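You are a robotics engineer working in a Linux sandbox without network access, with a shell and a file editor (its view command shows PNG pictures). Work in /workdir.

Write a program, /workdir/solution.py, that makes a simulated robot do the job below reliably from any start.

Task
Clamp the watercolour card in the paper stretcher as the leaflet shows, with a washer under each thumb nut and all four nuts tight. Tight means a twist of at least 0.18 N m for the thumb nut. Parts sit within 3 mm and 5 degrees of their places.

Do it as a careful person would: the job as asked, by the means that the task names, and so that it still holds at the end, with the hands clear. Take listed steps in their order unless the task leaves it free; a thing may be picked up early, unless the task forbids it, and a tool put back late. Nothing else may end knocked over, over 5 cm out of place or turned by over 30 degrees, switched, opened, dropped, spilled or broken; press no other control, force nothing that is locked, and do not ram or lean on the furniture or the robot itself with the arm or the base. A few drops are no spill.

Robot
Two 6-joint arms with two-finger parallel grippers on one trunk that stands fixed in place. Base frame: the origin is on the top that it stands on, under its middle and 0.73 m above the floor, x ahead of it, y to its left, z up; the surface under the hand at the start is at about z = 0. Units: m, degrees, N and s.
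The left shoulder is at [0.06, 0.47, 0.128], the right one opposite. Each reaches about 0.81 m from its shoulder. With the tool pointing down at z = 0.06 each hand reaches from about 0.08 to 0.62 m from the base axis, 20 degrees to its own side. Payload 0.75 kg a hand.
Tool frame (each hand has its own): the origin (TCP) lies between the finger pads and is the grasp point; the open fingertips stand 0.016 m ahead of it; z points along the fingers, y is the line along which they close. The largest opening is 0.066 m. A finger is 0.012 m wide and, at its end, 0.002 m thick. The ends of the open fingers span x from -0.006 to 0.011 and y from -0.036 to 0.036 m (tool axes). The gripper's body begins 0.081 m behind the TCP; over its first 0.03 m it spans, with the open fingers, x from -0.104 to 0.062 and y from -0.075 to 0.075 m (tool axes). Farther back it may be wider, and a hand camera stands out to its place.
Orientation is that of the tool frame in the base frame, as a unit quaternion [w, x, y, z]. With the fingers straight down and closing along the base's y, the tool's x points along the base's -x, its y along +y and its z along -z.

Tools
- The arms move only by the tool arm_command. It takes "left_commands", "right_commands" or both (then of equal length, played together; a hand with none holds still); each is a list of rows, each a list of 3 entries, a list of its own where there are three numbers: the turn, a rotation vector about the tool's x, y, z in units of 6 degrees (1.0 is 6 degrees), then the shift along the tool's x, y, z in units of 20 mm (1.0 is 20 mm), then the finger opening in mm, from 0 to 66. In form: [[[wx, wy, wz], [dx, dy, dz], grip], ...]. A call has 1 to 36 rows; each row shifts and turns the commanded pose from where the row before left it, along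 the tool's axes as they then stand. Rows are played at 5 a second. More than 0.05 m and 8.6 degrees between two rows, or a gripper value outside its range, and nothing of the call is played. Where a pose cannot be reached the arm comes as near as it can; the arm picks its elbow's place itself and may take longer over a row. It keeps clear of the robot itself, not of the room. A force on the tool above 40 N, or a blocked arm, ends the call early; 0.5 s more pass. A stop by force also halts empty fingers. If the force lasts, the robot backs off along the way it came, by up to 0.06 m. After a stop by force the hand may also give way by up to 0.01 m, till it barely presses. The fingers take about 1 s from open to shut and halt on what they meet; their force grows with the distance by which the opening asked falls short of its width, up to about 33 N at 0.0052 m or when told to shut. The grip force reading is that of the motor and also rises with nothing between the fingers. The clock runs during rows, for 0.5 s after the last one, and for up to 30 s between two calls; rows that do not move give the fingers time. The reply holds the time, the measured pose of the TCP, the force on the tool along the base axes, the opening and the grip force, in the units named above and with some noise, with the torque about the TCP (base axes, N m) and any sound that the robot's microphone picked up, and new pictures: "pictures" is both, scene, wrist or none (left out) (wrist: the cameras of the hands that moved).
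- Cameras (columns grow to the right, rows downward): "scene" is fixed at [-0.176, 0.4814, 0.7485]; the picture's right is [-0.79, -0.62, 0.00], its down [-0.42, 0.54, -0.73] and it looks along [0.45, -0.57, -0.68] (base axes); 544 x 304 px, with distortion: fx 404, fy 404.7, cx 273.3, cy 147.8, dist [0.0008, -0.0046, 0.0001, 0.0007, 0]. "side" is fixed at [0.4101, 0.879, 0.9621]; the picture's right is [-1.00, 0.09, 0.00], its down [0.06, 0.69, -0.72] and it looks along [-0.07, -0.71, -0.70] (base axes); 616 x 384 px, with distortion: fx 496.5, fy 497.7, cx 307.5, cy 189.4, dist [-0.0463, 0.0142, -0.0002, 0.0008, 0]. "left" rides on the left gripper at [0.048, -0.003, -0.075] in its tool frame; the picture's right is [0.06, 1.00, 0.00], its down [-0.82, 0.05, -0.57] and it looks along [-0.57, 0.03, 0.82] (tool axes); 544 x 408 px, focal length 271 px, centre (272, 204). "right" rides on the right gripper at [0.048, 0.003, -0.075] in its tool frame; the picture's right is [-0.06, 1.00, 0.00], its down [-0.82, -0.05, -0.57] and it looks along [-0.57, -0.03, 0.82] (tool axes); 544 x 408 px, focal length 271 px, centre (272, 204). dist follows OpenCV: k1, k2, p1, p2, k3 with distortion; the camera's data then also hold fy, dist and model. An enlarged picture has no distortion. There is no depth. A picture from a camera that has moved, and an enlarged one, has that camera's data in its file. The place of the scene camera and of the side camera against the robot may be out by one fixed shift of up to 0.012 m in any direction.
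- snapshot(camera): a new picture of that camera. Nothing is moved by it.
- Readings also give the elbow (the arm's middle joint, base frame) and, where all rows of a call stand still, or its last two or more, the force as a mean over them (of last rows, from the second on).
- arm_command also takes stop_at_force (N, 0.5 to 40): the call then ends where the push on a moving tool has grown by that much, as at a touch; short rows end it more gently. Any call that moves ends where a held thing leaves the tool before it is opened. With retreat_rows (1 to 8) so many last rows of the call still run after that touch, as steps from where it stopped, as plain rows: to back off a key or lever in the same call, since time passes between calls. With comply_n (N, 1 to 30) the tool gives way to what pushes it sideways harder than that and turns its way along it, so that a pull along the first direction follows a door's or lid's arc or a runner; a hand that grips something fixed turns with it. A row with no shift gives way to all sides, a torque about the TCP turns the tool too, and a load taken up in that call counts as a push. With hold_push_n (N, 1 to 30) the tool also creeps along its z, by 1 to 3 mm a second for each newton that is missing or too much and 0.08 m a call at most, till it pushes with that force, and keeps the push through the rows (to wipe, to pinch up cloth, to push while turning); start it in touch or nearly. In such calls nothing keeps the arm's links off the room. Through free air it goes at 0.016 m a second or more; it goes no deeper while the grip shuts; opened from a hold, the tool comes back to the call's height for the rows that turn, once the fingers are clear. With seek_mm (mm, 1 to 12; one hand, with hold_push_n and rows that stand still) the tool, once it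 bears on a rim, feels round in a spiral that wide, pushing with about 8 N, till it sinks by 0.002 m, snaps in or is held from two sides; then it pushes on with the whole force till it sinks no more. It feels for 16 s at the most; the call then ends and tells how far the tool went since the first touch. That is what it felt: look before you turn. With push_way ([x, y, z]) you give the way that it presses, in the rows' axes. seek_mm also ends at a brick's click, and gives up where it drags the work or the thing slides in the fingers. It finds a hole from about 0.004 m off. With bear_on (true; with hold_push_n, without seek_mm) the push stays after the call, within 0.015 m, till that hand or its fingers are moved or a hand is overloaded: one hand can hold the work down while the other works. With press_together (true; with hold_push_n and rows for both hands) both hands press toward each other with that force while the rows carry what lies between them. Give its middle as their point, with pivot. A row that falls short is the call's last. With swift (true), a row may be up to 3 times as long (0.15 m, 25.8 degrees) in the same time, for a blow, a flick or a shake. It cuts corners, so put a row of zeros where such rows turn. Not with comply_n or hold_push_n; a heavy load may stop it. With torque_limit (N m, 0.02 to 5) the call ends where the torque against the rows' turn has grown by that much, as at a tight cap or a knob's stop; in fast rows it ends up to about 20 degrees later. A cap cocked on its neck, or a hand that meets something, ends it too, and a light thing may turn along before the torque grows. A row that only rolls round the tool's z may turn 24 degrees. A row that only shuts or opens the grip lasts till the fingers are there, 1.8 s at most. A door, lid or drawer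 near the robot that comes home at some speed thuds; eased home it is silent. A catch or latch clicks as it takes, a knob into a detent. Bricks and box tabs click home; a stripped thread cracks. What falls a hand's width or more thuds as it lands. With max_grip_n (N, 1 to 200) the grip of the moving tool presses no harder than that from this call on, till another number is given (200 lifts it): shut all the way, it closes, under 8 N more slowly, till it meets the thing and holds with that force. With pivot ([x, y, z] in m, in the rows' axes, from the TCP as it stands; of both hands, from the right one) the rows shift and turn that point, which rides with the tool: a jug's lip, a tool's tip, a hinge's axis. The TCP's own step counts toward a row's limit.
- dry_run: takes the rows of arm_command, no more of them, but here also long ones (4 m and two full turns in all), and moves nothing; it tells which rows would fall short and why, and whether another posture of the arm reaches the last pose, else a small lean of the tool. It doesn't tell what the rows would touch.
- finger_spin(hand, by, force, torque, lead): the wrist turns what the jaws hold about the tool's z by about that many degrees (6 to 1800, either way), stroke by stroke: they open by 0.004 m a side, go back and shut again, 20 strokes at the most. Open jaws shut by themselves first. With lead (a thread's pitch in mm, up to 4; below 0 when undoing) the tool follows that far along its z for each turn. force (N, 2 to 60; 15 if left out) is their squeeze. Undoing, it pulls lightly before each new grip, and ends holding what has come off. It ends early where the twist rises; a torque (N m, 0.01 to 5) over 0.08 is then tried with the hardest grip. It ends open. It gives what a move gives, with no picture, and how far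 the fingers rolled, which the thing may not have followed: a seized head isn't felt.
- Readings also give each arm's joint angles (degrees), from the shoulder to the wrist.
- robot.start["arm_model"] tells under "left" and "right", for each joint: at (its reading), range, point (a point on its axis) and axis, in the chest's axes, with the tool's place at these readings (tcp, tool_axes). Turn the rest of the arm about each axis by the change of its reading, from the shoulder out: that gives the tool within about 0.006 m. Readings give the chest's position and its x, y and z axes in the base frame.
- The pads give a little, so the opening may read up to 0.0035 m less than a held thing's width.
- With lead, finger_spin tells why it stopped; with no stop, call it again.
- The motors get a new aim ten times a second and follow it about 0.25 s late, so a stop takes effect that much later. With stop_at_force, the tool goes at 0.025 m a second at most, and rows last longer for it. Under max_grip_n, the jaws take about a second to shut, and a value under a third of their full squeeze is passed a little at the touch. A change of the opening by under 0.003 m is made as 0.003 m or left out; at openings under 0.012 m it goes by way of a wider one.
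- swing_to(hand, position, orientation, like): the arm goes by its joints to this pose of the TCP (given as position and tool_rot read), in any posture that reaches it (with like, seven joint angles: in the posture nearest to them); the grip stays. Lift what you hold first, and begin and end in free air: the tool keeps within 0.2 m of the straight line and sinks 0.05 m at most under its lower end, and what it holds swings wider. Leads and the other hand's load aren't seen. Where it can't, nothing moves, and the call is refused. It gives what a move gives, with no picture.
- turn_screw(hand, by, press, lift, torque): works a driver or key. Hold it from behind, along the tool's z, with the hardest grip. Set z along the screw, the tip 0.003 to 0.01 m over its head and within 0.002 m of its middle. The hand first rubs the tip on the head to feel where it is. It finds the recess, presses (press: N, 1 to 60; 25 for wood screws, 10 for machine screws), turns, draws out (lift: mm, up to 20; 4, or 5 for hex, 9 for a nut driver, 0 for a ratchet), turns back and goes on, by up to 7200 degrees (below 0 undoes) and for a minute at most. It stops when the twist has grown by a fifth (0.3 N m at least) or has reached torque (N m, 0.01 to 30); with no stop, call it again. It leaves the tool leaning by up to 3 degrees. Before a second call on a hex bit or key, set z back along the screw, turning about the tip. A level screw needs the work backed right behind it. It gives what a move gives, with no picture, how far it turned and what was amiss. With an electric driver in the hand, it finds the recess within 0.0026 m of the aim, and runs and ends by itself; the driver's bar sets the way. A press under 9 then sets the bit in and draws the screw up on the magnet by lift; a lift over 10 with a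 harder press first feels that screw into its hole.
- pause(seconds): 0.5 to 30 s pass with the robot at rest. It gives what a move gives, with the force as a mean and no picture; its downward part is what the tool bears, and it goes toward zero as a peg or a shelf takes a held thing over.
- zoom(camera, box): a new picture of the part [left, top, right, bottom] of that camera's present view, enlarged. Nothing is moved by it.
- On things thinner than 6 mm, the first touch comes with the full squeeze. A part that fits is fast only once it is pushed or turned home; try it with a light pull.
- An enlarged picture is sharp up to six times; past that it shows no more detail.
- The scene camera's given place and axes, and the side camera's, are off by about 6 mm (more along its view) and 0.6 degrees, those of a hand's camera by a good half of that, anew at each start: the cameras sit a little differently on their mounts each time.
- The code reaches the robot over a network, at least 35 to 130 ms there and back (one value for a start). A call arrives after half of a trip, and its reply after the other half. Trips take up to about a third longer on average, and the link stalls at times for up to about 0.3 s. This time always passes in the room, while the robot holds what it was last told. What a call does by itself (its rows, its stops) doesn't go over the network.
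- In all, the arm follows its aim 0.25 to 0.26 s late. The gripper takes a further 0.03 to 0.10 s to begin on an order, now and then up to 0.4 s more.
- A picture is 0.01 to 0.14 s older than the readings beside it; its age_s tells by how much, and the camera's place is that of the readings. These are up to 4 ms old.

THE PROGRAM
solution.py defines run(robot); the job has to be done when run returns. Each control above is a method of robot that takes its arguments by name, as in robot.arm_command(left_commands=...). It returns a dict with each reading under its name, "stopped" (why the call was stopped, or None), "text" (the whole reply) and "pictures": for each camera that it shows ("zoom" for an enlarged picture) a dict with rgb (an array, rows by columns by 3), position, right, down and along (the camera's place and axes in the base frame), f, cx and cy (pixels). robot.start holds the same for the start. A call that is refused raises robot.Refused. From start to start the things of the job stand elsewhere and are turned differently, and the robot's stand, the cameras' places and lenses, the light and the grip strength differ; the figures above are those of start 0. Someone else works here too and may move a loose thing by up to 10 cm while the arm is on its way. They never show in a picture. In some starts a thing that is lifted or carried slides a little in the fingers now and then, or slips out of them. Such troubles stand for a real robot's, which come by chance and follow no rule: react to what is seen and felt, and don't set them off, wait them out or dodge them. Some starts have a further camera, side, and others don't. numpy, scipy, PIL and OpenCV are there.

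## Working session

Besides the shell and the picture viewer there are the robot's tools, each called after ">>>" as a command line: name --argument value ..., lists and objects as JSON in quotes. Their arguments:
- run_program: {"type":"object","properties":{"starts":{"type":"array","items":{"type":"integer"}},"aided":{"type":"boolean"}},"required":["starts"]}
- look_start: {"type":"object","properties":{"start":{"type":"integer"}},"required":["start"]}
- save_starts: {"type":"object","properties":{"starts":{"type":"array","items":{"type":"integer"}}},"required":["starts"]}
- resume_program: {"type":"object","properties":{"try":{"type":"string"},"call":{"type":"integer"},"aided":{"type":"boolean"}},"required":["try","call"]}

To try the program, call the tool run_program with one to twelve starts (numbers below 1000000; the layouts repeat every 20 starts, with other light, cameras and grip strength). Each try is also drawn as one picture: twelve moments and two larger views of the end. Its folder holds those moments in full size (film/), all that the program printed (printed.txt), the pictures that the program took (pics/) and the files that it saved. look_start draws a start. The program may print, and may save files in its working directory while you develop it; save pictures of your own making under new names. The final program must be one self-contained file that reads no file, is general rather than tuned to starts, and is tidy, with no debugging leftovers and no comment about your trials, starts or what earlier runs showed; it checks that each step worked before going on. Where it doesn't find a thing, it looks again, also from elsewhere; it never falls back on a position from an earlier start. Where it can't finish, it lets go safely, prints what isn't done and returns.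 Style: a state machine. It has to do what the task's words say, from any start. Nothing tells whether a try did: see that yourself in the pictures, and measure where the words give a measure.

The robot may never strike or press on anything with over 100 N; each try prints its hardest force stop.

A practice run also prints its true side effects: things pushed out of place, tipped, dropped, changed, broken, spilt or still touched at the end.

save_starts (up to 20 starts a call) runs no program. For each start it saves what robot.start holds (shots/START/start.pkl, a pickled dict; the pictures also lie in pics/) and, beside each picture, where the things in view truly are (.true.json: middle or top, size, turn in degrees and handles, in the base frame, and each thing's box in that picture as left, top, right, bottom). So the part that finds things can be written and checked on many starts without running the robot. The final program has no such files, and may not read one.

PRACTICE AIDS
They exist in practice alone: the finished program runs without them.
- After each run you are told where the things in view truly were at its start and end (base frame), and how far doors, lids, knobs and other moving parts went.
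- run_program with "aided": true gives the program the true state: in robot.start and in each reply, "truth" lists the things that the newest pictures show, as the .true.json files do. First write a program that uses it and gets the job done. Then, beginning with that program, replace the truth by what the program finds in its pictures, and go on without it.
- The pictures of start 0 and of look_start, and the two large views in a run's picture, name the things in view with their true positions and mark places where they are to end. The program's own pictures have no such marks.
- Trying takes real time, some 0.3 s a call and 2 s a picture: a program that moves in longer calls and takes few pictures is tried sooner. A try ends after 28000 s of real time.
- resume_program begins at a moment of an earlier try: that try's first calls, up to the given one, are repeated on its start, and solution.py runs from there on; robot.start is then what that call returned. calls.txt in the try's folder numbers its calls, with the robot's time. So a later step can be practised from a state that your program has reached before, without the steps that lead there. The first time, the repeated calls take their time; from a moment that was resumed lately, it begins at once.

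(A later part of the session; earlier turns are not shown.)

```bash
cd /workdir && python3 - <<'EOF'
import re
t=open('runs/034_start219/out.txt').read()
t=re.sub(r'\n\s+(?=[-0-9\.])',' ',t)
L=t.split('\n')
idx=[i for i,l in enumerate(L) if '   pull' in l]
for i in idx:
    sh=[l for l in L[max(0,i-4):i] if 'shut' in l]
    print(sh[-1].strip()[:70] if sh else '', '|', re.sub(r'\s+',' ',L[i])[:300])
EOF
grep -n "audit" runs/034_start219/out.txt | cut -c1-260 | head; cat dev/x14.py; grep -n "def set_fingers" -A22 dev/src/50_arm.py; grep -n "def roll" -A16 dev/src/50_arm.py; grep -n "FULL_SQUEEZE =\|TIP_MIDDLE =" dev/src/*
```

```text
shut [-1.21  0.57  0.78] gap 23.4 |  pull [0. 0.13 0.18 0.25 0.29 0.33] friction 0.05 [ 0.09 -0.89 0.19] gap 23.7 TRUE err [ 1.8 0.5 12.2] tilt 180/0 [0.44, -0.223, 0.064] #496
shut [1.58 0.78 2.69] gap 23.3 |  pull [0. 0.21 0.22 0.23 0.2 0.22 0.21 0.21] friction 0.07 [-1.81 -3.39 0.1 ] gap 25.0 TRUE err [-0.5 -7.7 14.5] tilt 179/0 [0.279, 0.008, 0.064] #620
shut [1.66 0.65 0.47] gap 25.0 |  pull [ 0. 0.15 0.11 0.04 -0.01 -0.04 -0.1 0.23 0.22 0.24 0.21] friction 0.07 [-2.43 -2.93 0.33] gap 24.4 TRUE err [ 0.1 -6.3 12.5] tilt 179/0 [0.279, 0.008, 0.064] #639
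shut [-0.5   0.52  0.19] gap 24.6 |  pull [ 0. 0.14 0.18 0.17 0.08 0.04 -0.01 -0.01 -0.03 0.21 0.26 0.22 0.22 0.17 0.14 0.11 0.07 0.05 -0.04 -0.09 0.01] friction 0.07 [-3.2 -0.44 0.01] gap 23.4 TRUE err [-1.9 -2.1 11.9] tilt 180/0 [0.279, 0.008, 0.064] #666
shut [-0.16  0.85  1.52] gap 23.4 |  pull [ 0. 0.22 0.22 0.22 0.17 0.14 0.15 0.08 0.04 -0.01 0.01 -0.15 0.17] friction 0.07 [-3.08 -1.64 0.61] gap 23.3 TRUE err [-3. -4.4 13.6] tilt 180/0 [0.279, 0.008, 0.064] #684
shut [-0.1   0.97  0.18] gap 23.5 |  pull [ 0. 0.22 0.26 0.17 0.21 0.14 0.11 0.08 0.04 0.01 -0.04 0.14] friction 0.07 [-3.37 -1.93 0.01] gap 23.3 TRUE err [-3.3 -4.9 11.7] tilt 180/0 [0.279, 0.008, 0.064] #702
shut [-1.23  0.83 -0.11] gap 23.3 |  pull [0. 0.32 0.29] friction 0.07 [-0.63 0.88 -0.09] gap 23.9 TRUE err [-0.5 -1.1 11.3] tilt 179/0 [0.279, 0.008, 0.064] #712
shut [0.4  0.71 1.34] gap 23.7 |  pull [ 0. 0.19 0.13 0.14 0.18 0.12 0.08 0.11 0.04 -0.06 0. -0.09 -0.02 0.19 0.18 0.17 0.11] friction 0.08 [-2.47 -1.24 -2.44] gap 25.6 TRUE err [-2.5 -1. 11. ] tilt 167/0 [0.441, 0.007, 0.064] #842
shut [-2.27  0.41 -0.83] gap 25.0 |  pull [ 0. 0.08 0.06 0.06 0.05 -0.03 -0.09 -0.08 0.1 0.18 0.2 0.16 0.11 0.15 -0.01 -0.03] friction 0.08 [ 2.63 3.63 -0.92] gap 24.7 TRUE err [-0. 6.1 9.9] tilt 168/0 [0.442, 0.006, 0.064] #864
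shut [0.63 0.83 1.04] gap 25.4 |  pull [ 0. 0. -0.06 -0.08 0.03 0.1 0.14 0.15 0.13 0.13 0.13 0.09 0.03 -0.02 -0.03] friction 0.08 [-2.73 -2.41 -0.33] gap 24.8 TRUE err [-1.5 -2.4 12.8] tilt 167/0 [0.441, 0.007, 0.064] #885
shut [1.84 0.7  0.25] gap 24.4 |  pull [ 0. -0.12 0.11 0.24 0.13 0.12 0.16 0.08 0.08 0.04 0.01 -0.03 -0.08] friction 0.08 [-2.96 -1.33 -1.34] gap 24.7 TRUE err [-1.7 -2. 11.5] tilt 167/0 [0.441, 0.007, 0.064] #905
shut [-0.14  0.69  0.4 ] gap 24.1 |  pull [ 0. 0.02 0.07 0.2 0.16 0.17 0.15 0.11 0.08 0.03 -0.07 -0.05 -0.08 -0.01 0.23 0.23 0.18 0.2 0.15] friction 0.08 [-1.09 2.75 -1.91] gap 25.7 TRUE err [-1.2 4. 10.8] tilt 168/0 [0.441, 0.006, 0.064] #931
shut [2.15 0.68 3.85] gap 25.7 |  pull [ 0. 0.12 0. 0.05 -0.03 -0.05 -0.07 0.17 0.21 0.17 0.18 0.19 0.12] friction 0.08 [-3.17 -1.46 -0.63] gap 25.5 TRUE err [-1.1 0.3 15.4] tilt 167/0 [0.441, 0.006, 0.064] #949
shut [0.44 0.68 0.92] gap 25.5 |  pull [ 0. 0.1 0.02 -0.01 -0.03 -0.11 0.06 0.23 0.23 0.17 0.13 0.13 0.06 0.06 0.05 -0.03 -0.04 -0.07 0.09 0.24 0.23] friction 0.08 [-2.64 0.62 -0.76] gap 25.2 TRUE err [-2.8 2.3 12.3] tilt 168/0 [0.442, 0.006, 0.064] #976
shut [1.18 0.62 1.49] gap 24.6 |  pull [ 0. 0.16 0.15 0.1 0.04 0.03 -0.03 -0.05 -0.07 0.08 0.23 0.2 ] friction 0.08 [-2.94 -2.34 -0.62] gap 25.2 TRUE err [-4. -2.5 13.4] tilt 167/0 [0.442, 0.006, 0.064] #994
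shut [0.31 0.6  1.07] gap 24.4 |  pull [ 0. 0.19 0.13 0.08 0.1 0.03 0.07 -0.04 -0.1 -0.02 0.26 0.24 0.25 0.2 0.17 0.13 -0.06] friction 0.08 [ 1.9 4.29 -0.7 ] gap 25.6 TRUE err [-0.4 5. 12.7] tilt 167/0 [0.443, 0.006, 0.064] #1016
shut [-1.86  0.38 -0.09] gap 23.7 |  pull [ 0. 0.17 0.17 0.17 0.16 0.12 0.12 0.13 0.11 0. 0.04 -0.03 -0.05 0.11 0.21 0.18 0.17 0.14 0.17 0.16 0.1 ] friction 0.08 [ 1.7 -2.19 0.35] gap 25.1 TRUE err [ 2.8 -1. 11.9] tilt 179/0 [0.276, -0.221, 0.064] #1156
shut [-1.85  0.46  0.68] gap 25.1 |  pull [ 0. 0.1 0.04 0. -0.05 0.12 0.26 0.21 0.18 0.17 0.1 0.07 0.05 0.04 0. -0.05 -0.07 0.2 0.21 0.21 0.16] friction 0.08 [ 2.8 -1.78 0.45] gap 24.6 TRUE err [ 3.6 -0.4 12.7] tilt 180/0 [0.276, -0.221, 0.064] #1182
shut [-0.4   0.56  0.43] gap 24.6 |  pull [ 0. 0.1 0.13 0.03 0.11 0.07 0.03 -0.07 0.07 0.21 0.2 0.22 0.17 0.14 0.11 0.1 0.01 0.05 -0.03 -0.11 0.11] friction 0.08 [ 0.88 -3.57 -0.13] gap 23.4 TRUE err [ 3.3 -2.9 12.2] tilt 179/0 [0.276, -0.22, 0.064] #1209
shut [0.14 0.58 0.55] gap 23.4 |  pull [ 0. 0.24 0.22 0.2 0.17 0.18 0.14 0.07 0.02 -0.03 -0.03 0.03 0.2 0.23] friction 0.08 [ 3.1 -2.49 0.23] gap 23.7 TRUE err [ 6.3 -0.7 12.2] tilt 179/0 [0.275, -0.22, 0.064] #1230
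shut [-0.66  0.46 -0.9 ] gap 24.1 |  pull [ 0. 0.18 0.16 0.2 0.13 0.11 0.1 0.07 0. -0.05 0.12 0.29 0.21] friction 0.08 [ 3.39 -1.81 0.42] gap 23.9 TRUE err [ 6.5 -0.7 10.9] tilt 180/0 [0.275, -0.22, 0.064] #1248
shut [-0.33  0.17  0.72] gap 24.2 |  pull [ 0. 0.21 0.18 0.15 0.1 0.14 0.03 -0.01 -0.06 0.07 0.22 0.26 0.24 0.18 0.15 0.17] friction 0.08 [ 1.71 -3.24 0.58] gap 25.1 TRUE err [ 4.8 -1.7 12.7] tilt 180/0 [0.275, -0.22, 0.064] #1270
def audit(job):
    cell,T=job.cell,job.tightener
    for nut in [p for p in cell.parts if p.kind is NUT and p.done]:
        try:
            arm,tool=T.stance(nut);arm.opening,axis=T.OPENING,tool[:3,2]
            cell.travel(arm,arm.reach(tool@pose(-HOVER*UP)),rest=0)
            arm.roll(60,12)
            friction=T.wind_back(arm,np.degrees(arm.joints[5]))
            W=G['base0']@inverse(pose([0.36,truth.yb(truth.start_number()),BASE_TOP]));q=apply(inverse(W),nut.place[:3,3])
            def yaw():
                ts=[t for t in arm.reply.get('truth') or [] if t['name']=='thumb nut' and np.linalg.norm(q-t['centre'])<0.01]
                return ts[0]['yaw'] if ts else np.nan
            T.grab(arm,nut,axis,TIP_MIDDLE,FULL_SQUEEZE);arm.play([],look=True)
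            y0,out=yaw(),[]
            for step in range(12):
                stopped=arm.roll(3,3,rest=3,look=True);tw=arm.torque[2]-friction
                out.append('%.2f:%+.0f'%(tw,wrap(yaw()-y0,180)))
                if stopped or tw>0.3: break
            say('AUDIT',nut.seat,'friction %.2f gap %.1f'%(friction,1000*arm.gap),' '.join(out))
            arm.set_fingers(T.OPENING);arm.rise(-HOVER*axis,rest=0)
        except Trouble as t:
            say('AUDIT trouble',t);job.free(arm)
_finish=Job.finish
def finish(job):
    say('FINISH',job.robot.n,job.robot.t)
    if all(p.done for p in job.cell.parts): audit(job)
    _finish(job)
Job.finish=finish
203:    def set_fingers(self, opening, squeeze=FULL_SQUEEZE, **options):
204-        """Opens or shuts the fingers where the hand stands."""
205-        self.opening = opening
206-        return self.play([], rest=2, max_grip_n=squeeze, **options)
207-
208-    def shot(self):
209-        """The newest picture with the joints and the opening that go with it."""
210-        if self.picture is None:
211-            self.play([], look=True)
212-        return self.picture, self.joints, self.gap
213-
214-    def view(self, shot=None):
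215-        """A picture with the camera's true pose and the fingers masked out."""
216-        picture, joints, gap = shot or self.shot()
217-        tool = self.calibration.tool(joints)
218-        view = View(picture, self.gains, tool @ self.calibration.eye())
219-        for side in (-1, 1):
220-            near, far, back, inner = finger_edges(gap - 0.002, side)
221-            near, outward = near + (0.001, 0, 0.0007), side * 0.3 * LEFT
222-            corners = [near, near + side * 0.002 * LEFT, near + 0.028 * back, near + 0.028 * back + outward,
223-                       far + 0.075 * inner + outward, far + 0.075 * inner, far]
224-            cv2.fillPoly(view.blind, [view.project(apply(tool, corners)).astype(np.int32)], 1)
225-        return view
128:    def roll(self, degrees, stride, rest=0, **options):
129-        """Sets the fingers, then turns the last joint alone."""
130-        angles = np.linspace(0, degrees, int(abs(degrees) / stride) + 2)
131-        start = self.chain.forward(self.command)
132-        self.command = self.command + np.radians([0, 0, 0, 0, 0, degrees])
133-        return self.send([start @ pose(axes=about(UP, angle)) for angle in [0, *angles] + [degrees] * rest], **options)
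134-
135-    def telling(self, change):
136-        """The part of a change of the joints that moves the tool; a nearly straight elbow hardly does."""
137-        here = self.chain.forward(self.joints)
138-        slopes = np.array([difference(self.chain.forward(self.joints + step), here) / 1e-6
139-                           for step in 1e-6 * np.eye(6)]) * (0.1, 0.1, 0.1, 1, 1, 1)
140-        normal = slopes @ slopes.T
141-        return np.linalg.solve(normal + 0.02 ** 2 * np.eye(6), normal @ change)
142-
143-    def follow(self, path, free=True, **options):
144-        """Takes the joints along a path; in free air, the miss at its end corrects the droop."""
dev/src/00_head.py:52:FULL_SQUEEZE = 200
dev/src/00_head.py:56:TIP_MIDDLE = 0.003
```

```bash
cd /workdir && wc -c solution.py && cat dev/src/00_head.py dev/src/50_arm.py dev/src/55_room.py dev/src/58_parts.py
```

```text
129553 solution.py
"""Clamp the watercolour card in the paper stretcher."""

from contextlib import suppress
from functools import lru_cache
from itertools import product

import cv2
import numpy as np
from scipy.spatial.transform import Rotation

# Sizes of the kit (m).
SKIN = 0.0003
BOARD_TOP = 0.012
BOARD_HALF = (0.16, 0.41)
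WALL = 0.58
BASE_HALF = (0.100, 0.130)
BASE_TOP = 0.036
BASE_THICK = 0.018
STUD_RADIUS = 0.003
STUD_HEIGHT = 0.033
LONG_SPAN = 0.226
SHORT_SPAN = 0.164
STUDS = np.array([[x * SHORT_SPAN / 2, y * LONG_SPAN / 2, 0.0] for x in (-1, 1) for y in (-1, 1)])
BAR_WIDTH = 0.026
BAR_THICK = 0.016
BAR_HOLE = 0.0035
BEVEL = 0.00012
LAP_PLAY = 0.0005
CARD_HALF = (0.074, 0.105)
CARD_THICK = 0.002
WASHER_RADIUS = 0.010
WASHER_HOLE = 0.0035
WASHER_THICK = 0.004
NUT_RADIUS = 0.01277
NUT_BOSS = 0.0076
NUT_HOLE = 0.0031
NUT_HEIGHT = 0.016
NUT_HEAD = 0.011
THREAD_LENGTH = 0.006
SEATED = 0.003

# Colours of the kit in white light: logarithms of red and of blue over green.
WOOD_TINT = (0.185, -0.285)
BOARD_TINT = (-0.12, 0.06)
WASHER_TINT = (-0.025, 0.05)

# The robot.
GAMMA = 1.35
WAIST_INWARD = 75.5
WAIST_OUTWARD = 60.0
WIDE_OPEN = 0.066
FULL_SQUEEZE = 200
TIP = 0.016
TIP_SEEN = 0.0172
TIP_WIDTH = 0.010
TIP_MIDDLE = 0.003
FINGER_ROOM = 0.012
ELBOW_ROOM = 0.095
TOUCH = 16
HOVER = 0.03
LENS = (0.048, 0.0, -0.075)
HAND_BOXES = (((0.002, 0, -0.002), (0.017, 0.035, 0.018)), ((0, 0, -0.05), (0.033, 0.06, 0.03)),
              ((-0.02, 0, -0.135), (0.088, 0.08, 0.06)))


# ---------------------------------------------------------------- an arm

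class Trouble(Exception):
    """A step did not go as planned."""


class Arm:
    """One arm with its fingers and its camera. All poses here are true ones, after calibration.

    The joints are soft and have friction, so each is commanded ahead of where it should stand:
    by its droop under gravity, and by half its dead band in the way it is going.
    """

    BAND = np.radians([0.27, 0.6, 0.42, 0.1, 0.17, 0.3])
    DROOP = np.radians([0, -2.4, -2.1, 0, 0, 0])
    STRIDE = np.radians([3.5, 3.5, 4, 6, 6, 7])

    def __init__(self, robot, name):
        self.robot, self.name = robot, name
        start = robot.start
        picture = start["pictures"][name]
        self.chain = Chain(start["arm_model"][name], start["chest position"])
        self.calibration = Calibration(self.chain, inverse(self.reading(start)) @ picture_pose(picture))
        self.gains = white_gains(picture["rgb"])
        self.opening = WIDE_OPEN
        self.command, self.anchored = None, False
        self.bias, self.way = np.zeros(6), np.zeros(6)
        self.sightings = []
        self.part = self.grip = self.width = None
        self.note(start)
        self.frame = self.view()

    def reading(self, reply):
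        w, x, y, z = reply[self.name + "_tool_rot"]
        return pose(reply[self.name + "_position"], Rotation.from_quat([x, y, z, w]).as_matrix())

    def note(self, reply):
        """Takes in a reply; the camera's pose is finer than the other readings."""
        self.reply = reply
        self.picture = (reply.get("pictures") or {}).get(self.name)
        read = self.reading(reply)
        if self.picture is not None:
            read = picture_pose(self.picture) @ inverse(self.calibration.lens)
        self.joints = self.chain.solve(read)
        self.gap = reply[self.name + "_finger_gap"]
        self.force = np.array(reply[self.name + "_force"], float)
        self.torque = np.array(reply[self.name + "_ft_torque"], float)

    @property
    def tool(self):
        return self.calibration.tool(self.joints)

    def solids(self):
        """The hand and the forearm as boxes, for the other arm to keep clear of."""
        fore = self.chain.frames(self.joints)[1]
        middle = apply(self.tool, -self.chain.hand * UP) - fore[:, 2] * self.chain.fore / 2
        return hand_solids(self.tool) + [solid(pose(middle, fore), (0, 0, self.chain.fore / 2 + 0.04), 0.05)]

    def solve(self, tool, room=0.0):
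        """The joints for a pose, or None where it is out of reach."""
        joints = self.calibration.joints(tool)
        return joints if self.chain.room(joints) >= room else None

    def strain(self, tools):
        """How awkward each of a stack of poses is; inf where it is out of reach."""
        errors = self.calibration.errors
        return self.chain.strain(self.chain.solve(inverse(self.calibration.mounting(errors)) @ tools) - errors[:6])

    def reach(self, tool):
        joints = self.solve(tool, -1.0)
        if joints is None:
            raise Trouble(f"the {self.name} arm cannot reach that far")
        return joints

    def effort(self, joints):
        """How far it is to these joints, in degrees of the slowest one."""
        return np.degrees(np.abs((joints - self.joints) * self.STRIDE[0] / self.STRIDE).max())

    def droop(self, joints):
        return self.DROOP * self.chain.levers(joints) + self.bias

    def anchor(self):
        """Gives the arm an absolute command where it stands, so that rows can count from it."""
        self.command, self.way = self.joints + self.droop(self.joints), np.zeros(6)
        self.anchored = True
        aim = self.chain.forward(self.command)
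        x, y, z, w = Rotation.from_matrix(aim[:3, :3]).as_quat().tolist()
        self.note(self.robot.swing_to(hand=self.name, position=aim[:3, 3].tolist(), orientation=[w, x, y, z],
                                      like=list(self.reply[self.name + "_joint angles"])))

    def row(self, start, end):
        step = inverse(start) @ end
        return [(np.degrees(rotvec(step[:3, :3])) / 6).tolist(), (step[:3, 3] / 0.02).tolist(),
                1000 * float(np.clip(self.opening, 0, WIDE_OPEN))]

    def send(self, aims, look=False, **options):
        """Sends commanded poses as rows. Returns why the arm stopped early, or None."""
        rows = [self.row(*pair) for pair in zip(aims, aims[1:])]
        for first in range(0, len(rows), 36):
            pictures = {"pictures": "wrist"} if look and first + 36 >= len(rows) else {}
            self.note(self.robot.arm_command(**{self.name + "_commands": rows[first:first + 36]},
                                             **pictures, **options))
            cause = self.reply["stopped"] or ("out of reach" if "out of reach" in self.reply["text"] else None)
            if cause:
                self.command, self.way = self.joints + self.droop(self.joints), np.zeros(6)
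                self.anchored = False
                if cause == "out of reach":
                    self.chain.refused.append(self.joints)
                if self.part and "left the tool" in cause:
                    self.lose()
                return cause
        return None

    def lose(self):
        """Takes note that the held part has slipped out, and lies somewhere below."""
        self.part.place = levelled(self.tool @ self.grip)
        self.part.place[2, 3] = 0.025
        self.part = None

    def play(self, commands, rest=1, **options):
        """Goes through joint commands, and rests for some rows."""
        aims = [self.chain.forward(self.command)]
        for command in commands:
            aims += between(aims[-1], self.chain.forward(command), 0.045, 8.3)
            self.command = command
        return self.send(aims + aims[-1:] * rest, **options)

    def roll(self, degrees, stride, rest=0, **options):
        """Sets the fingers, then turns the last joint alone."""
        angles = np.linspace(0, degrees, int(abs(degrees) / stride) + 2)
        start = self.chain.forward(self.command)
        self.command = self.command + np.radians([0, 0, 0, 0, 0, degrees])
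        return self.send([start @ pose(axes=about(UP, angle)) for angle in [0, *angles] + [degrees] * rest], **options)

    def telling(self, change):
        """The part of a change of the joints that moves the tool; a nearly straight elbow hardly does."""
        here = self.chain.forward(self.joints)
        slopes = np.array([difference(self.chain.forward(self.joints + step), here) / 1e-6
                           for step in 1e-6 * np.eye(6)]) * (0.1, 0.1, 0.1, 1, 1, 1)
        normal = slopes @ slopes.T
        return np.linalg.solve(normal + 0.02 ** 2 * np.eye(6), normal @ change)

    def follow(self, path, free=True, **options):
        """Takes the joints along a path; in free air, the miss at its end corrects the droop."""
        commands, last = [], self.joints
        for joints in path:
            self.way = np.where(np.abs(joints - last) > np.radians(0.04), np.sign(joints - last), self.way)
            last = joints
            commands.append(joints + self.droop(joints) + self.BAND * self.way)
        cause = self.play(commands, **options)
        if free and not cause and np.linalg.norm(self.force) < TOUCH:
            self.bias += 0.5 * self.telling(last - self.joints)
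        return cause

    def steps(self, start, end):
        count = int(np.abs((end - start) / self.STRIDE).max()) + 1
        return [start + (end - start) * share for share in np.linspace(0, 1, count + 1)[1:]]

    def glide(self, *targets, stride=0.015, **options):
        """Moves the tool along straight lines."""
        tools = [tool for pair in zip((self.tool, *targets), targets) for tool in between(*pair, stride, 5)]
        cause = self.follow([self.reach(tool) for tool in tools], **options)
        if cause:
            raise Trouble(f"the {self.name} arm was stopped: {cause}")

    def rise(self, shift, **options):
        """Draws the hand up and away. At the end of its reach, the shoulder alone lifts it."""
        if not self.anchored:
            self.anchor()
        goal = self.solve(shifted(self.tool, shift))
        if goal is None:
            goal = self.joints - 2 * np.linalg.norm(shift) * np.eye(6)[1]
        cause = self.follow(np.linspace(self.joints, goal, 4)[1:], **options)
        if cause:
            raise Trouble(f"the {self.name} arm was stopped: {cause}")

    def miss(self, target, marks):
        """How far the worst of some points of the tool is from its place: sideways, and in height."""
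        off = apply(target, marks) - apply(self.tool, marks)
        return np.hypot(off[:, 0], off[:, 1]).max(), np.abs(off[:, 2]).max()

    def settle(self, target, marks, sideways=0.0007, height=0.002, tries=6, push=TOUCH):
        """Nudges the tool until those points of it are in their places; eases off where it meets something."""
        goal, bias = self.reach(target), self.bias.copy()
        for attempt in range(tries + 1):
            if np.linalg.norm(self.force) > push:
                self.bias = bias
                return self.relax(look=True)
            if attempt == tries or np.all(np.divide(self.miss(target, marks), (sideways, height)) < 1 + 0.12 * attempt):
                return
            self.follow([self.joints + self.telling(goal - self.joints)], look=True)

    def relax(self, **options):
        """Puts the commands in the middle of the dead bands, where the joints do not creep."""
        self.way = np.zeros(6)
        self.play([self.joints + self.droop(self.joints)], **options)

    def bear(self, shift):
        """Shifts the command alone, so that the arm gives way more readily in that direction."""
        command = self.chain.solve(shifted(self.chain.forward(self.command), shift))
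        self.play([self.command + self.telling(command - self.command)], rest=0)

    def set_fingers(self, opening, squeeze=FULL_SQUEEZE, **options):
        """Opens or shuts the fingers where the hand stands."""
        self.opening = opening
        return self.play([], rest=2, max_grip_n=squeeze, **options)

    def shot(self):
        """The newest picture with the joints and the opening that go with it."""
        if self.picture is None:
            self.play([], look=True)
        return self.picture, self.joints, self.gap

    def view(self, shot=None):
        """A picture with the camera's true pose and the fingers masked out."""
        picture, joints, gap = shot or self.shot()
        tool = self.calibration.tool(joints)
        view = View(picture, self.gains, tool @ self.calibration.eye())
        for side in (-1, 1):
            near, far, back, inner = finger_edges(gap - 0.002, side)
            near, outward = near + (0.001, 0, 0.0007), side * 0.3 * LEFT
            corners = [near, near + side * 0.002 * LEFT, near + 0.028 * back, near + 0.028 * back + outward,
                       far + 0.075 * inner + outward, far + 0.075 * inner, far]
            cv2.fillPoly(view.blind, [view.project(apply(tool, corners)).astype(np.int32)], 1)
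        return view

    def sees(self, tool, points):
        """Which points the camera would show past the open fingers with the tool in this pose."""
        local = apply(inverse(tool @ self.calibration.eye()), points)
        return self.frame.shows(self.frame.project(apply(self.frame.camera, local)), 8)

    def aimed(self, axes, point, row, distance):
        """The tool's pose with these axes whose camera has the point on a row of its picture."""
        eye = self.calibration.eye()
        ray = eye[:3, :3] @ unit([0, row, 1])
        return pose(point - axes @ (eye[:3, 3] + distance * ray), axes)


# ---------------------------------------------------------------- what stands in the way

def solid(place, half, radius=0.0):
    """A box whose upright edges are rounded off by a radius, which adds to its size."""
    return inverse(place), np.array(half, float), radius


def clearance(solids, points, pads=0.0):
    """The least distance from the points to the solids; below zero where they overlap."""
    back, half, radius = (np.array(part) for part in zip(*solids))
    x, y, z = (np.abs(back[:, :3, :3] @ points.T + back[:, :3, 3:]) - half[..., None]).transpose(1, 0, 2)
    flat = np.sqrt(np.maximum(x, 0) ** 2 + np.maximum(y, 0) ** 2) + np.minimum(np.maximum(x, y), 0) - radius[:, None]
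    outside = np.sqrt(np.maximum(flat, 0) ** 2 + np.maximum(z, 0) ** 2)
    return (outside + np.minimum(np.maximum(flat, z), 0) - pads).min()


def hand_solids(tool):
    return [solid(tool @ pose(centre), half) for centre, half in HAND_BOXES]


def surroundings(base, shoulders):
    """Table, board and cleats, the robot's own posts, and the zones past the board's edges that the hands keep out of."""
    floor = base @ pose(-BASE_TOP * UP)
    return [solid(floor @ pose(-0.1 * UP), (2, 2, 0.1)),
            solid(floor, (*BOARD_HALF, BOARD_TOP)),
            solid(floor, (BASE_HALF[0] + 0.012, 0.021, BASE_TOP - 0.01)),
            solid(floor, (0.021, BASE_HALF[1] + 0.012, BASE_TOP - 0.01)),
            solid(floor @ pose((BOARD_HALF[0] + 0.02, 0, 0), about(LEFT, 35)) @ pose(0.1 * AHEAD), (0.1, 2, 0.4)),
            solid(floor @ pose(-(WALL + 0.1) * LEFT), (2, 0.1, 1)),
            solid(floor @ pose((BOARD_HALF[1] + 0.35) * LEFT), (BOARD_HALF[0], 0.3, 0.095)),
            solid(np.eye(4), (0, 0, 1), 0.06),
            *(solid(pose(shoulder), (0, 0, 0.1), 0.09) for shoulder in shoulders)]


def base_solids(base):
    return [solid(base @ pose(-BASE_TOP * UP), (*BASE_HALF, BASE_TOP)),
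            *(solid(base @ pose(stud), (0, 0, STUD_HEIGHT), STUD_RADIUS) for stud in STUDS)]


# ---------------------------------------------------------------- the parts

class Grip:
    """A way to hold a part: its pose in the tool's frame, the width between the pads, and how awkward it is."""

    def __init__(self, place, width, cost=0.0):
        self.place, self.width, self.cost = place, width, cost


def pinched(axes, point, at):
    """A part's pose in a tool that has these axes in the part's frame, with a point of the part at a spot."""
    return pose(np.subtract(at, axes.T @ point), axes.T)


def depth_for(reach, pitch):
    """How far behind the tips a point is held so that their lower corner reaches this far below it."""
    return (reach - TIP_WIDTH / 2 * abs(np.sin(np.radians(pitch)))) / np.cos(np.radians(pitch))


def bar_grips(span):
    """Grips on every face. In the better ones the fingertips stay well off the card, and the camera sees the bar's end."""
    grips = []
    for roll, pitch, offset, (short, cost) in product((0, 180, 90, -90), range(-40, 41, 10), np.linspace(-0.28, 0.28, 7) * span,
                                                      ((0.0055, 0), (0.009, 9), (0.003, 14))):
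        width, height = (BAR_THICK, BAR_WIDTH) if roll % 180 else (BAR_WIDTH, BAR_THICK)
        at = (TIP_MIDDLE, 0, TIP - depth_for(height / 2 - short, pitch))
        grip = Grip(pinched(about(AHEAD, roll) @ leaning(0, pitch), offset * AHEAD, at), width,
                    cost + 0.15 * abs(pitch) + 200 * abs(offset))
        grip.cost += 12 * (angle_between(apply(grip.place, (span + BAR_WIDTH) / 2 * AHEAD) - LENS, UP) > 69)
        grips.append(grip)
    return grips


def washer_grips():
    reach = WASHER_THICK / 2 + 0.0012
    return [Grip(pinched(leaning(0, pitch), (0, 0, 0), (TIP_MIDDLE, 0, TIP - depth_for(reach, pitch))),
                 2 * WASHER_RADIUS, 0.02 * pitch ** 2 + 0.2 * abs(pitch)) for pitch in range(-24, 25, 4)]


def nut_grips():
    head = (NUT_HEIGHT - NUT_HEAD) / 2 * UP
    return [Grip(pinched(leaning(0, pitch), head, (0.001 + 0.002 * abs(np.sin(np.radians(pitch))), 0, TIP - depth)),
                 2 * NUT_RADIUS, 0.1 * abs(pitch) + 1500 * (0.0075 - depth))
            for pitch in range(-180, 180, 5) for depth in (0.0075, 0.0055, 0.0035, 0.0015)]


def tipped(tilts):
    """Axes that lean by each of the tilts, in so many directions."""
    return [about(UP, 360 * step / count) @ about(AHEAD, tilt) for tilt, count in tilts for step in range(count)]


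class Kind:
    """A sort of part: its looks and its bulk, how it may lie and be held, and where it belongs.

    Its mouths are the lower openings of its holes; its twins are the turns that leave it as it is;
    its drop is the height over its seat at which it is let go.
    """

    def __init__(self, name, shape, half, radius, seats, distance, stances, grips=(), mouths=(), drop=0.0):
        self.name, self.shape, self.seats, self.distance = name, shape, seats, distance
        self.stances, self.mouths, self.drop = stances, np.array(mouths, float), drop
        self.grips = sorted(grips, key=lambda grip: grip.cost)
        self.half, self.radius = np.array(half, float), radius
        self.size = self.half + (radius, radius, 0)
        self.twins = np.array([pose(axes=about(UP, angle)) for angle in range(0, 360, 15 if radius else 180)])
        if radius:
            rim = [about(UP, angle)[:, 0] * radius for angle in range(0, 360, 30)]
        else:
            rim = [(x, y, 0) for x in np.linspace(-half[0], half[0], 25) for y in (-half[1], half[1])]
            rim += [(x, y, 0) for x in (-half[0], half[0]) for y in np.arange(-half[1], half[1], 0.01)]
        self.cloud = np.array([np.add(point, z * UP) for point in rim for z in (-half[2], half[2])])

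    def solid(self, place):
        return solid(place, self.half, self.radius)


def bar_kind(name, span, colour, tabs, seats, distance):
    stances = [about(LEFT, pitch) @ about(AHEAD, roll)
               for rolls, pitches in (((0, 180), (0, 11, -11)), ((33, -33, 147, -147, 90, -90), (0,)))
               for pitch in pitches for roll in rolls]
    return Kind(name, bar_shape(span, colour, tabs), ((span + BAR_WIDTH) / 2, BAR_WIDTH / 2, BAR_THICK / 2), 0,
                seats, distance, stances, bar_grips(span),
                [(side * span / 2, 0, (tabs - 1) * BAR_THICK / 4) for side in (-1, 1)])


CARD = Kind("card", slab_shape(CARD_HALF, CARD_THICK / 2, -CARD_THICK / 2, "white", 0.005),
            (*CARD_HALF, CARD_THICK / 2), 0, [pose(-CARD_THICK / 2 * UP)], 0.26, [np.eye(3)])
LONG_BAR = bar_kind("long bar", LONG_SPAN, "green", -1,
                    [pose((side * SHORT_SPAN / 2, 0, BAR_THICK / 2), about(UP, 90)) for side in (1, -1)], 0.2)
SHORT_BAR = bar_kind("short bar", SHORT_SPAN, "red", 1,
                     [pose((0, side * LONG_SPAN / 2, BAR_THICK / 2)) for side in (1, -1)], 0.18)
WASHER = Kind("washer", washer_shape(), (0, 0, WASHER_THICK / 2), WASHER_RADIUS,
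              [pose(stud + (BAR_THICK + WASHER_THICK / 2) * UP) for stud in STUDS], 0.135,
              tipped([(0, 1), (25, 4), (70, 6)]), washer_grips(), [-WASHER_THICK / 2 * UP], 0.003)
NUT = Kind("thumb nut", nut_shape(), (0, 0, NUT_HEIGHT / 2), NUT_RADIUS,
           [pose(stud + (BAR_THICK + WASHER_THICK + NUT_HEIGHT / 2) * UP) for stud in STUDS], 0.14,
           tipped([(0, 1), (180, 1), (35, 8), (90, 12), (145, 6)]), nut_grips(), [-NUT_HEIGHT / 2 * UP],
           THREAD_LENGTH)
KINDS = (CARD, LONG_BAR, SHORT_BAR, WASHER, NUT)


class Part:
    """One part: where it was last seen, and how far along it is."""

    def __init__(self, kind, place):
        self.kind, self.place = kind, place
        self.seat = None
        self.turned = self.tight = self.done = False
        self.setbacks = 0
```

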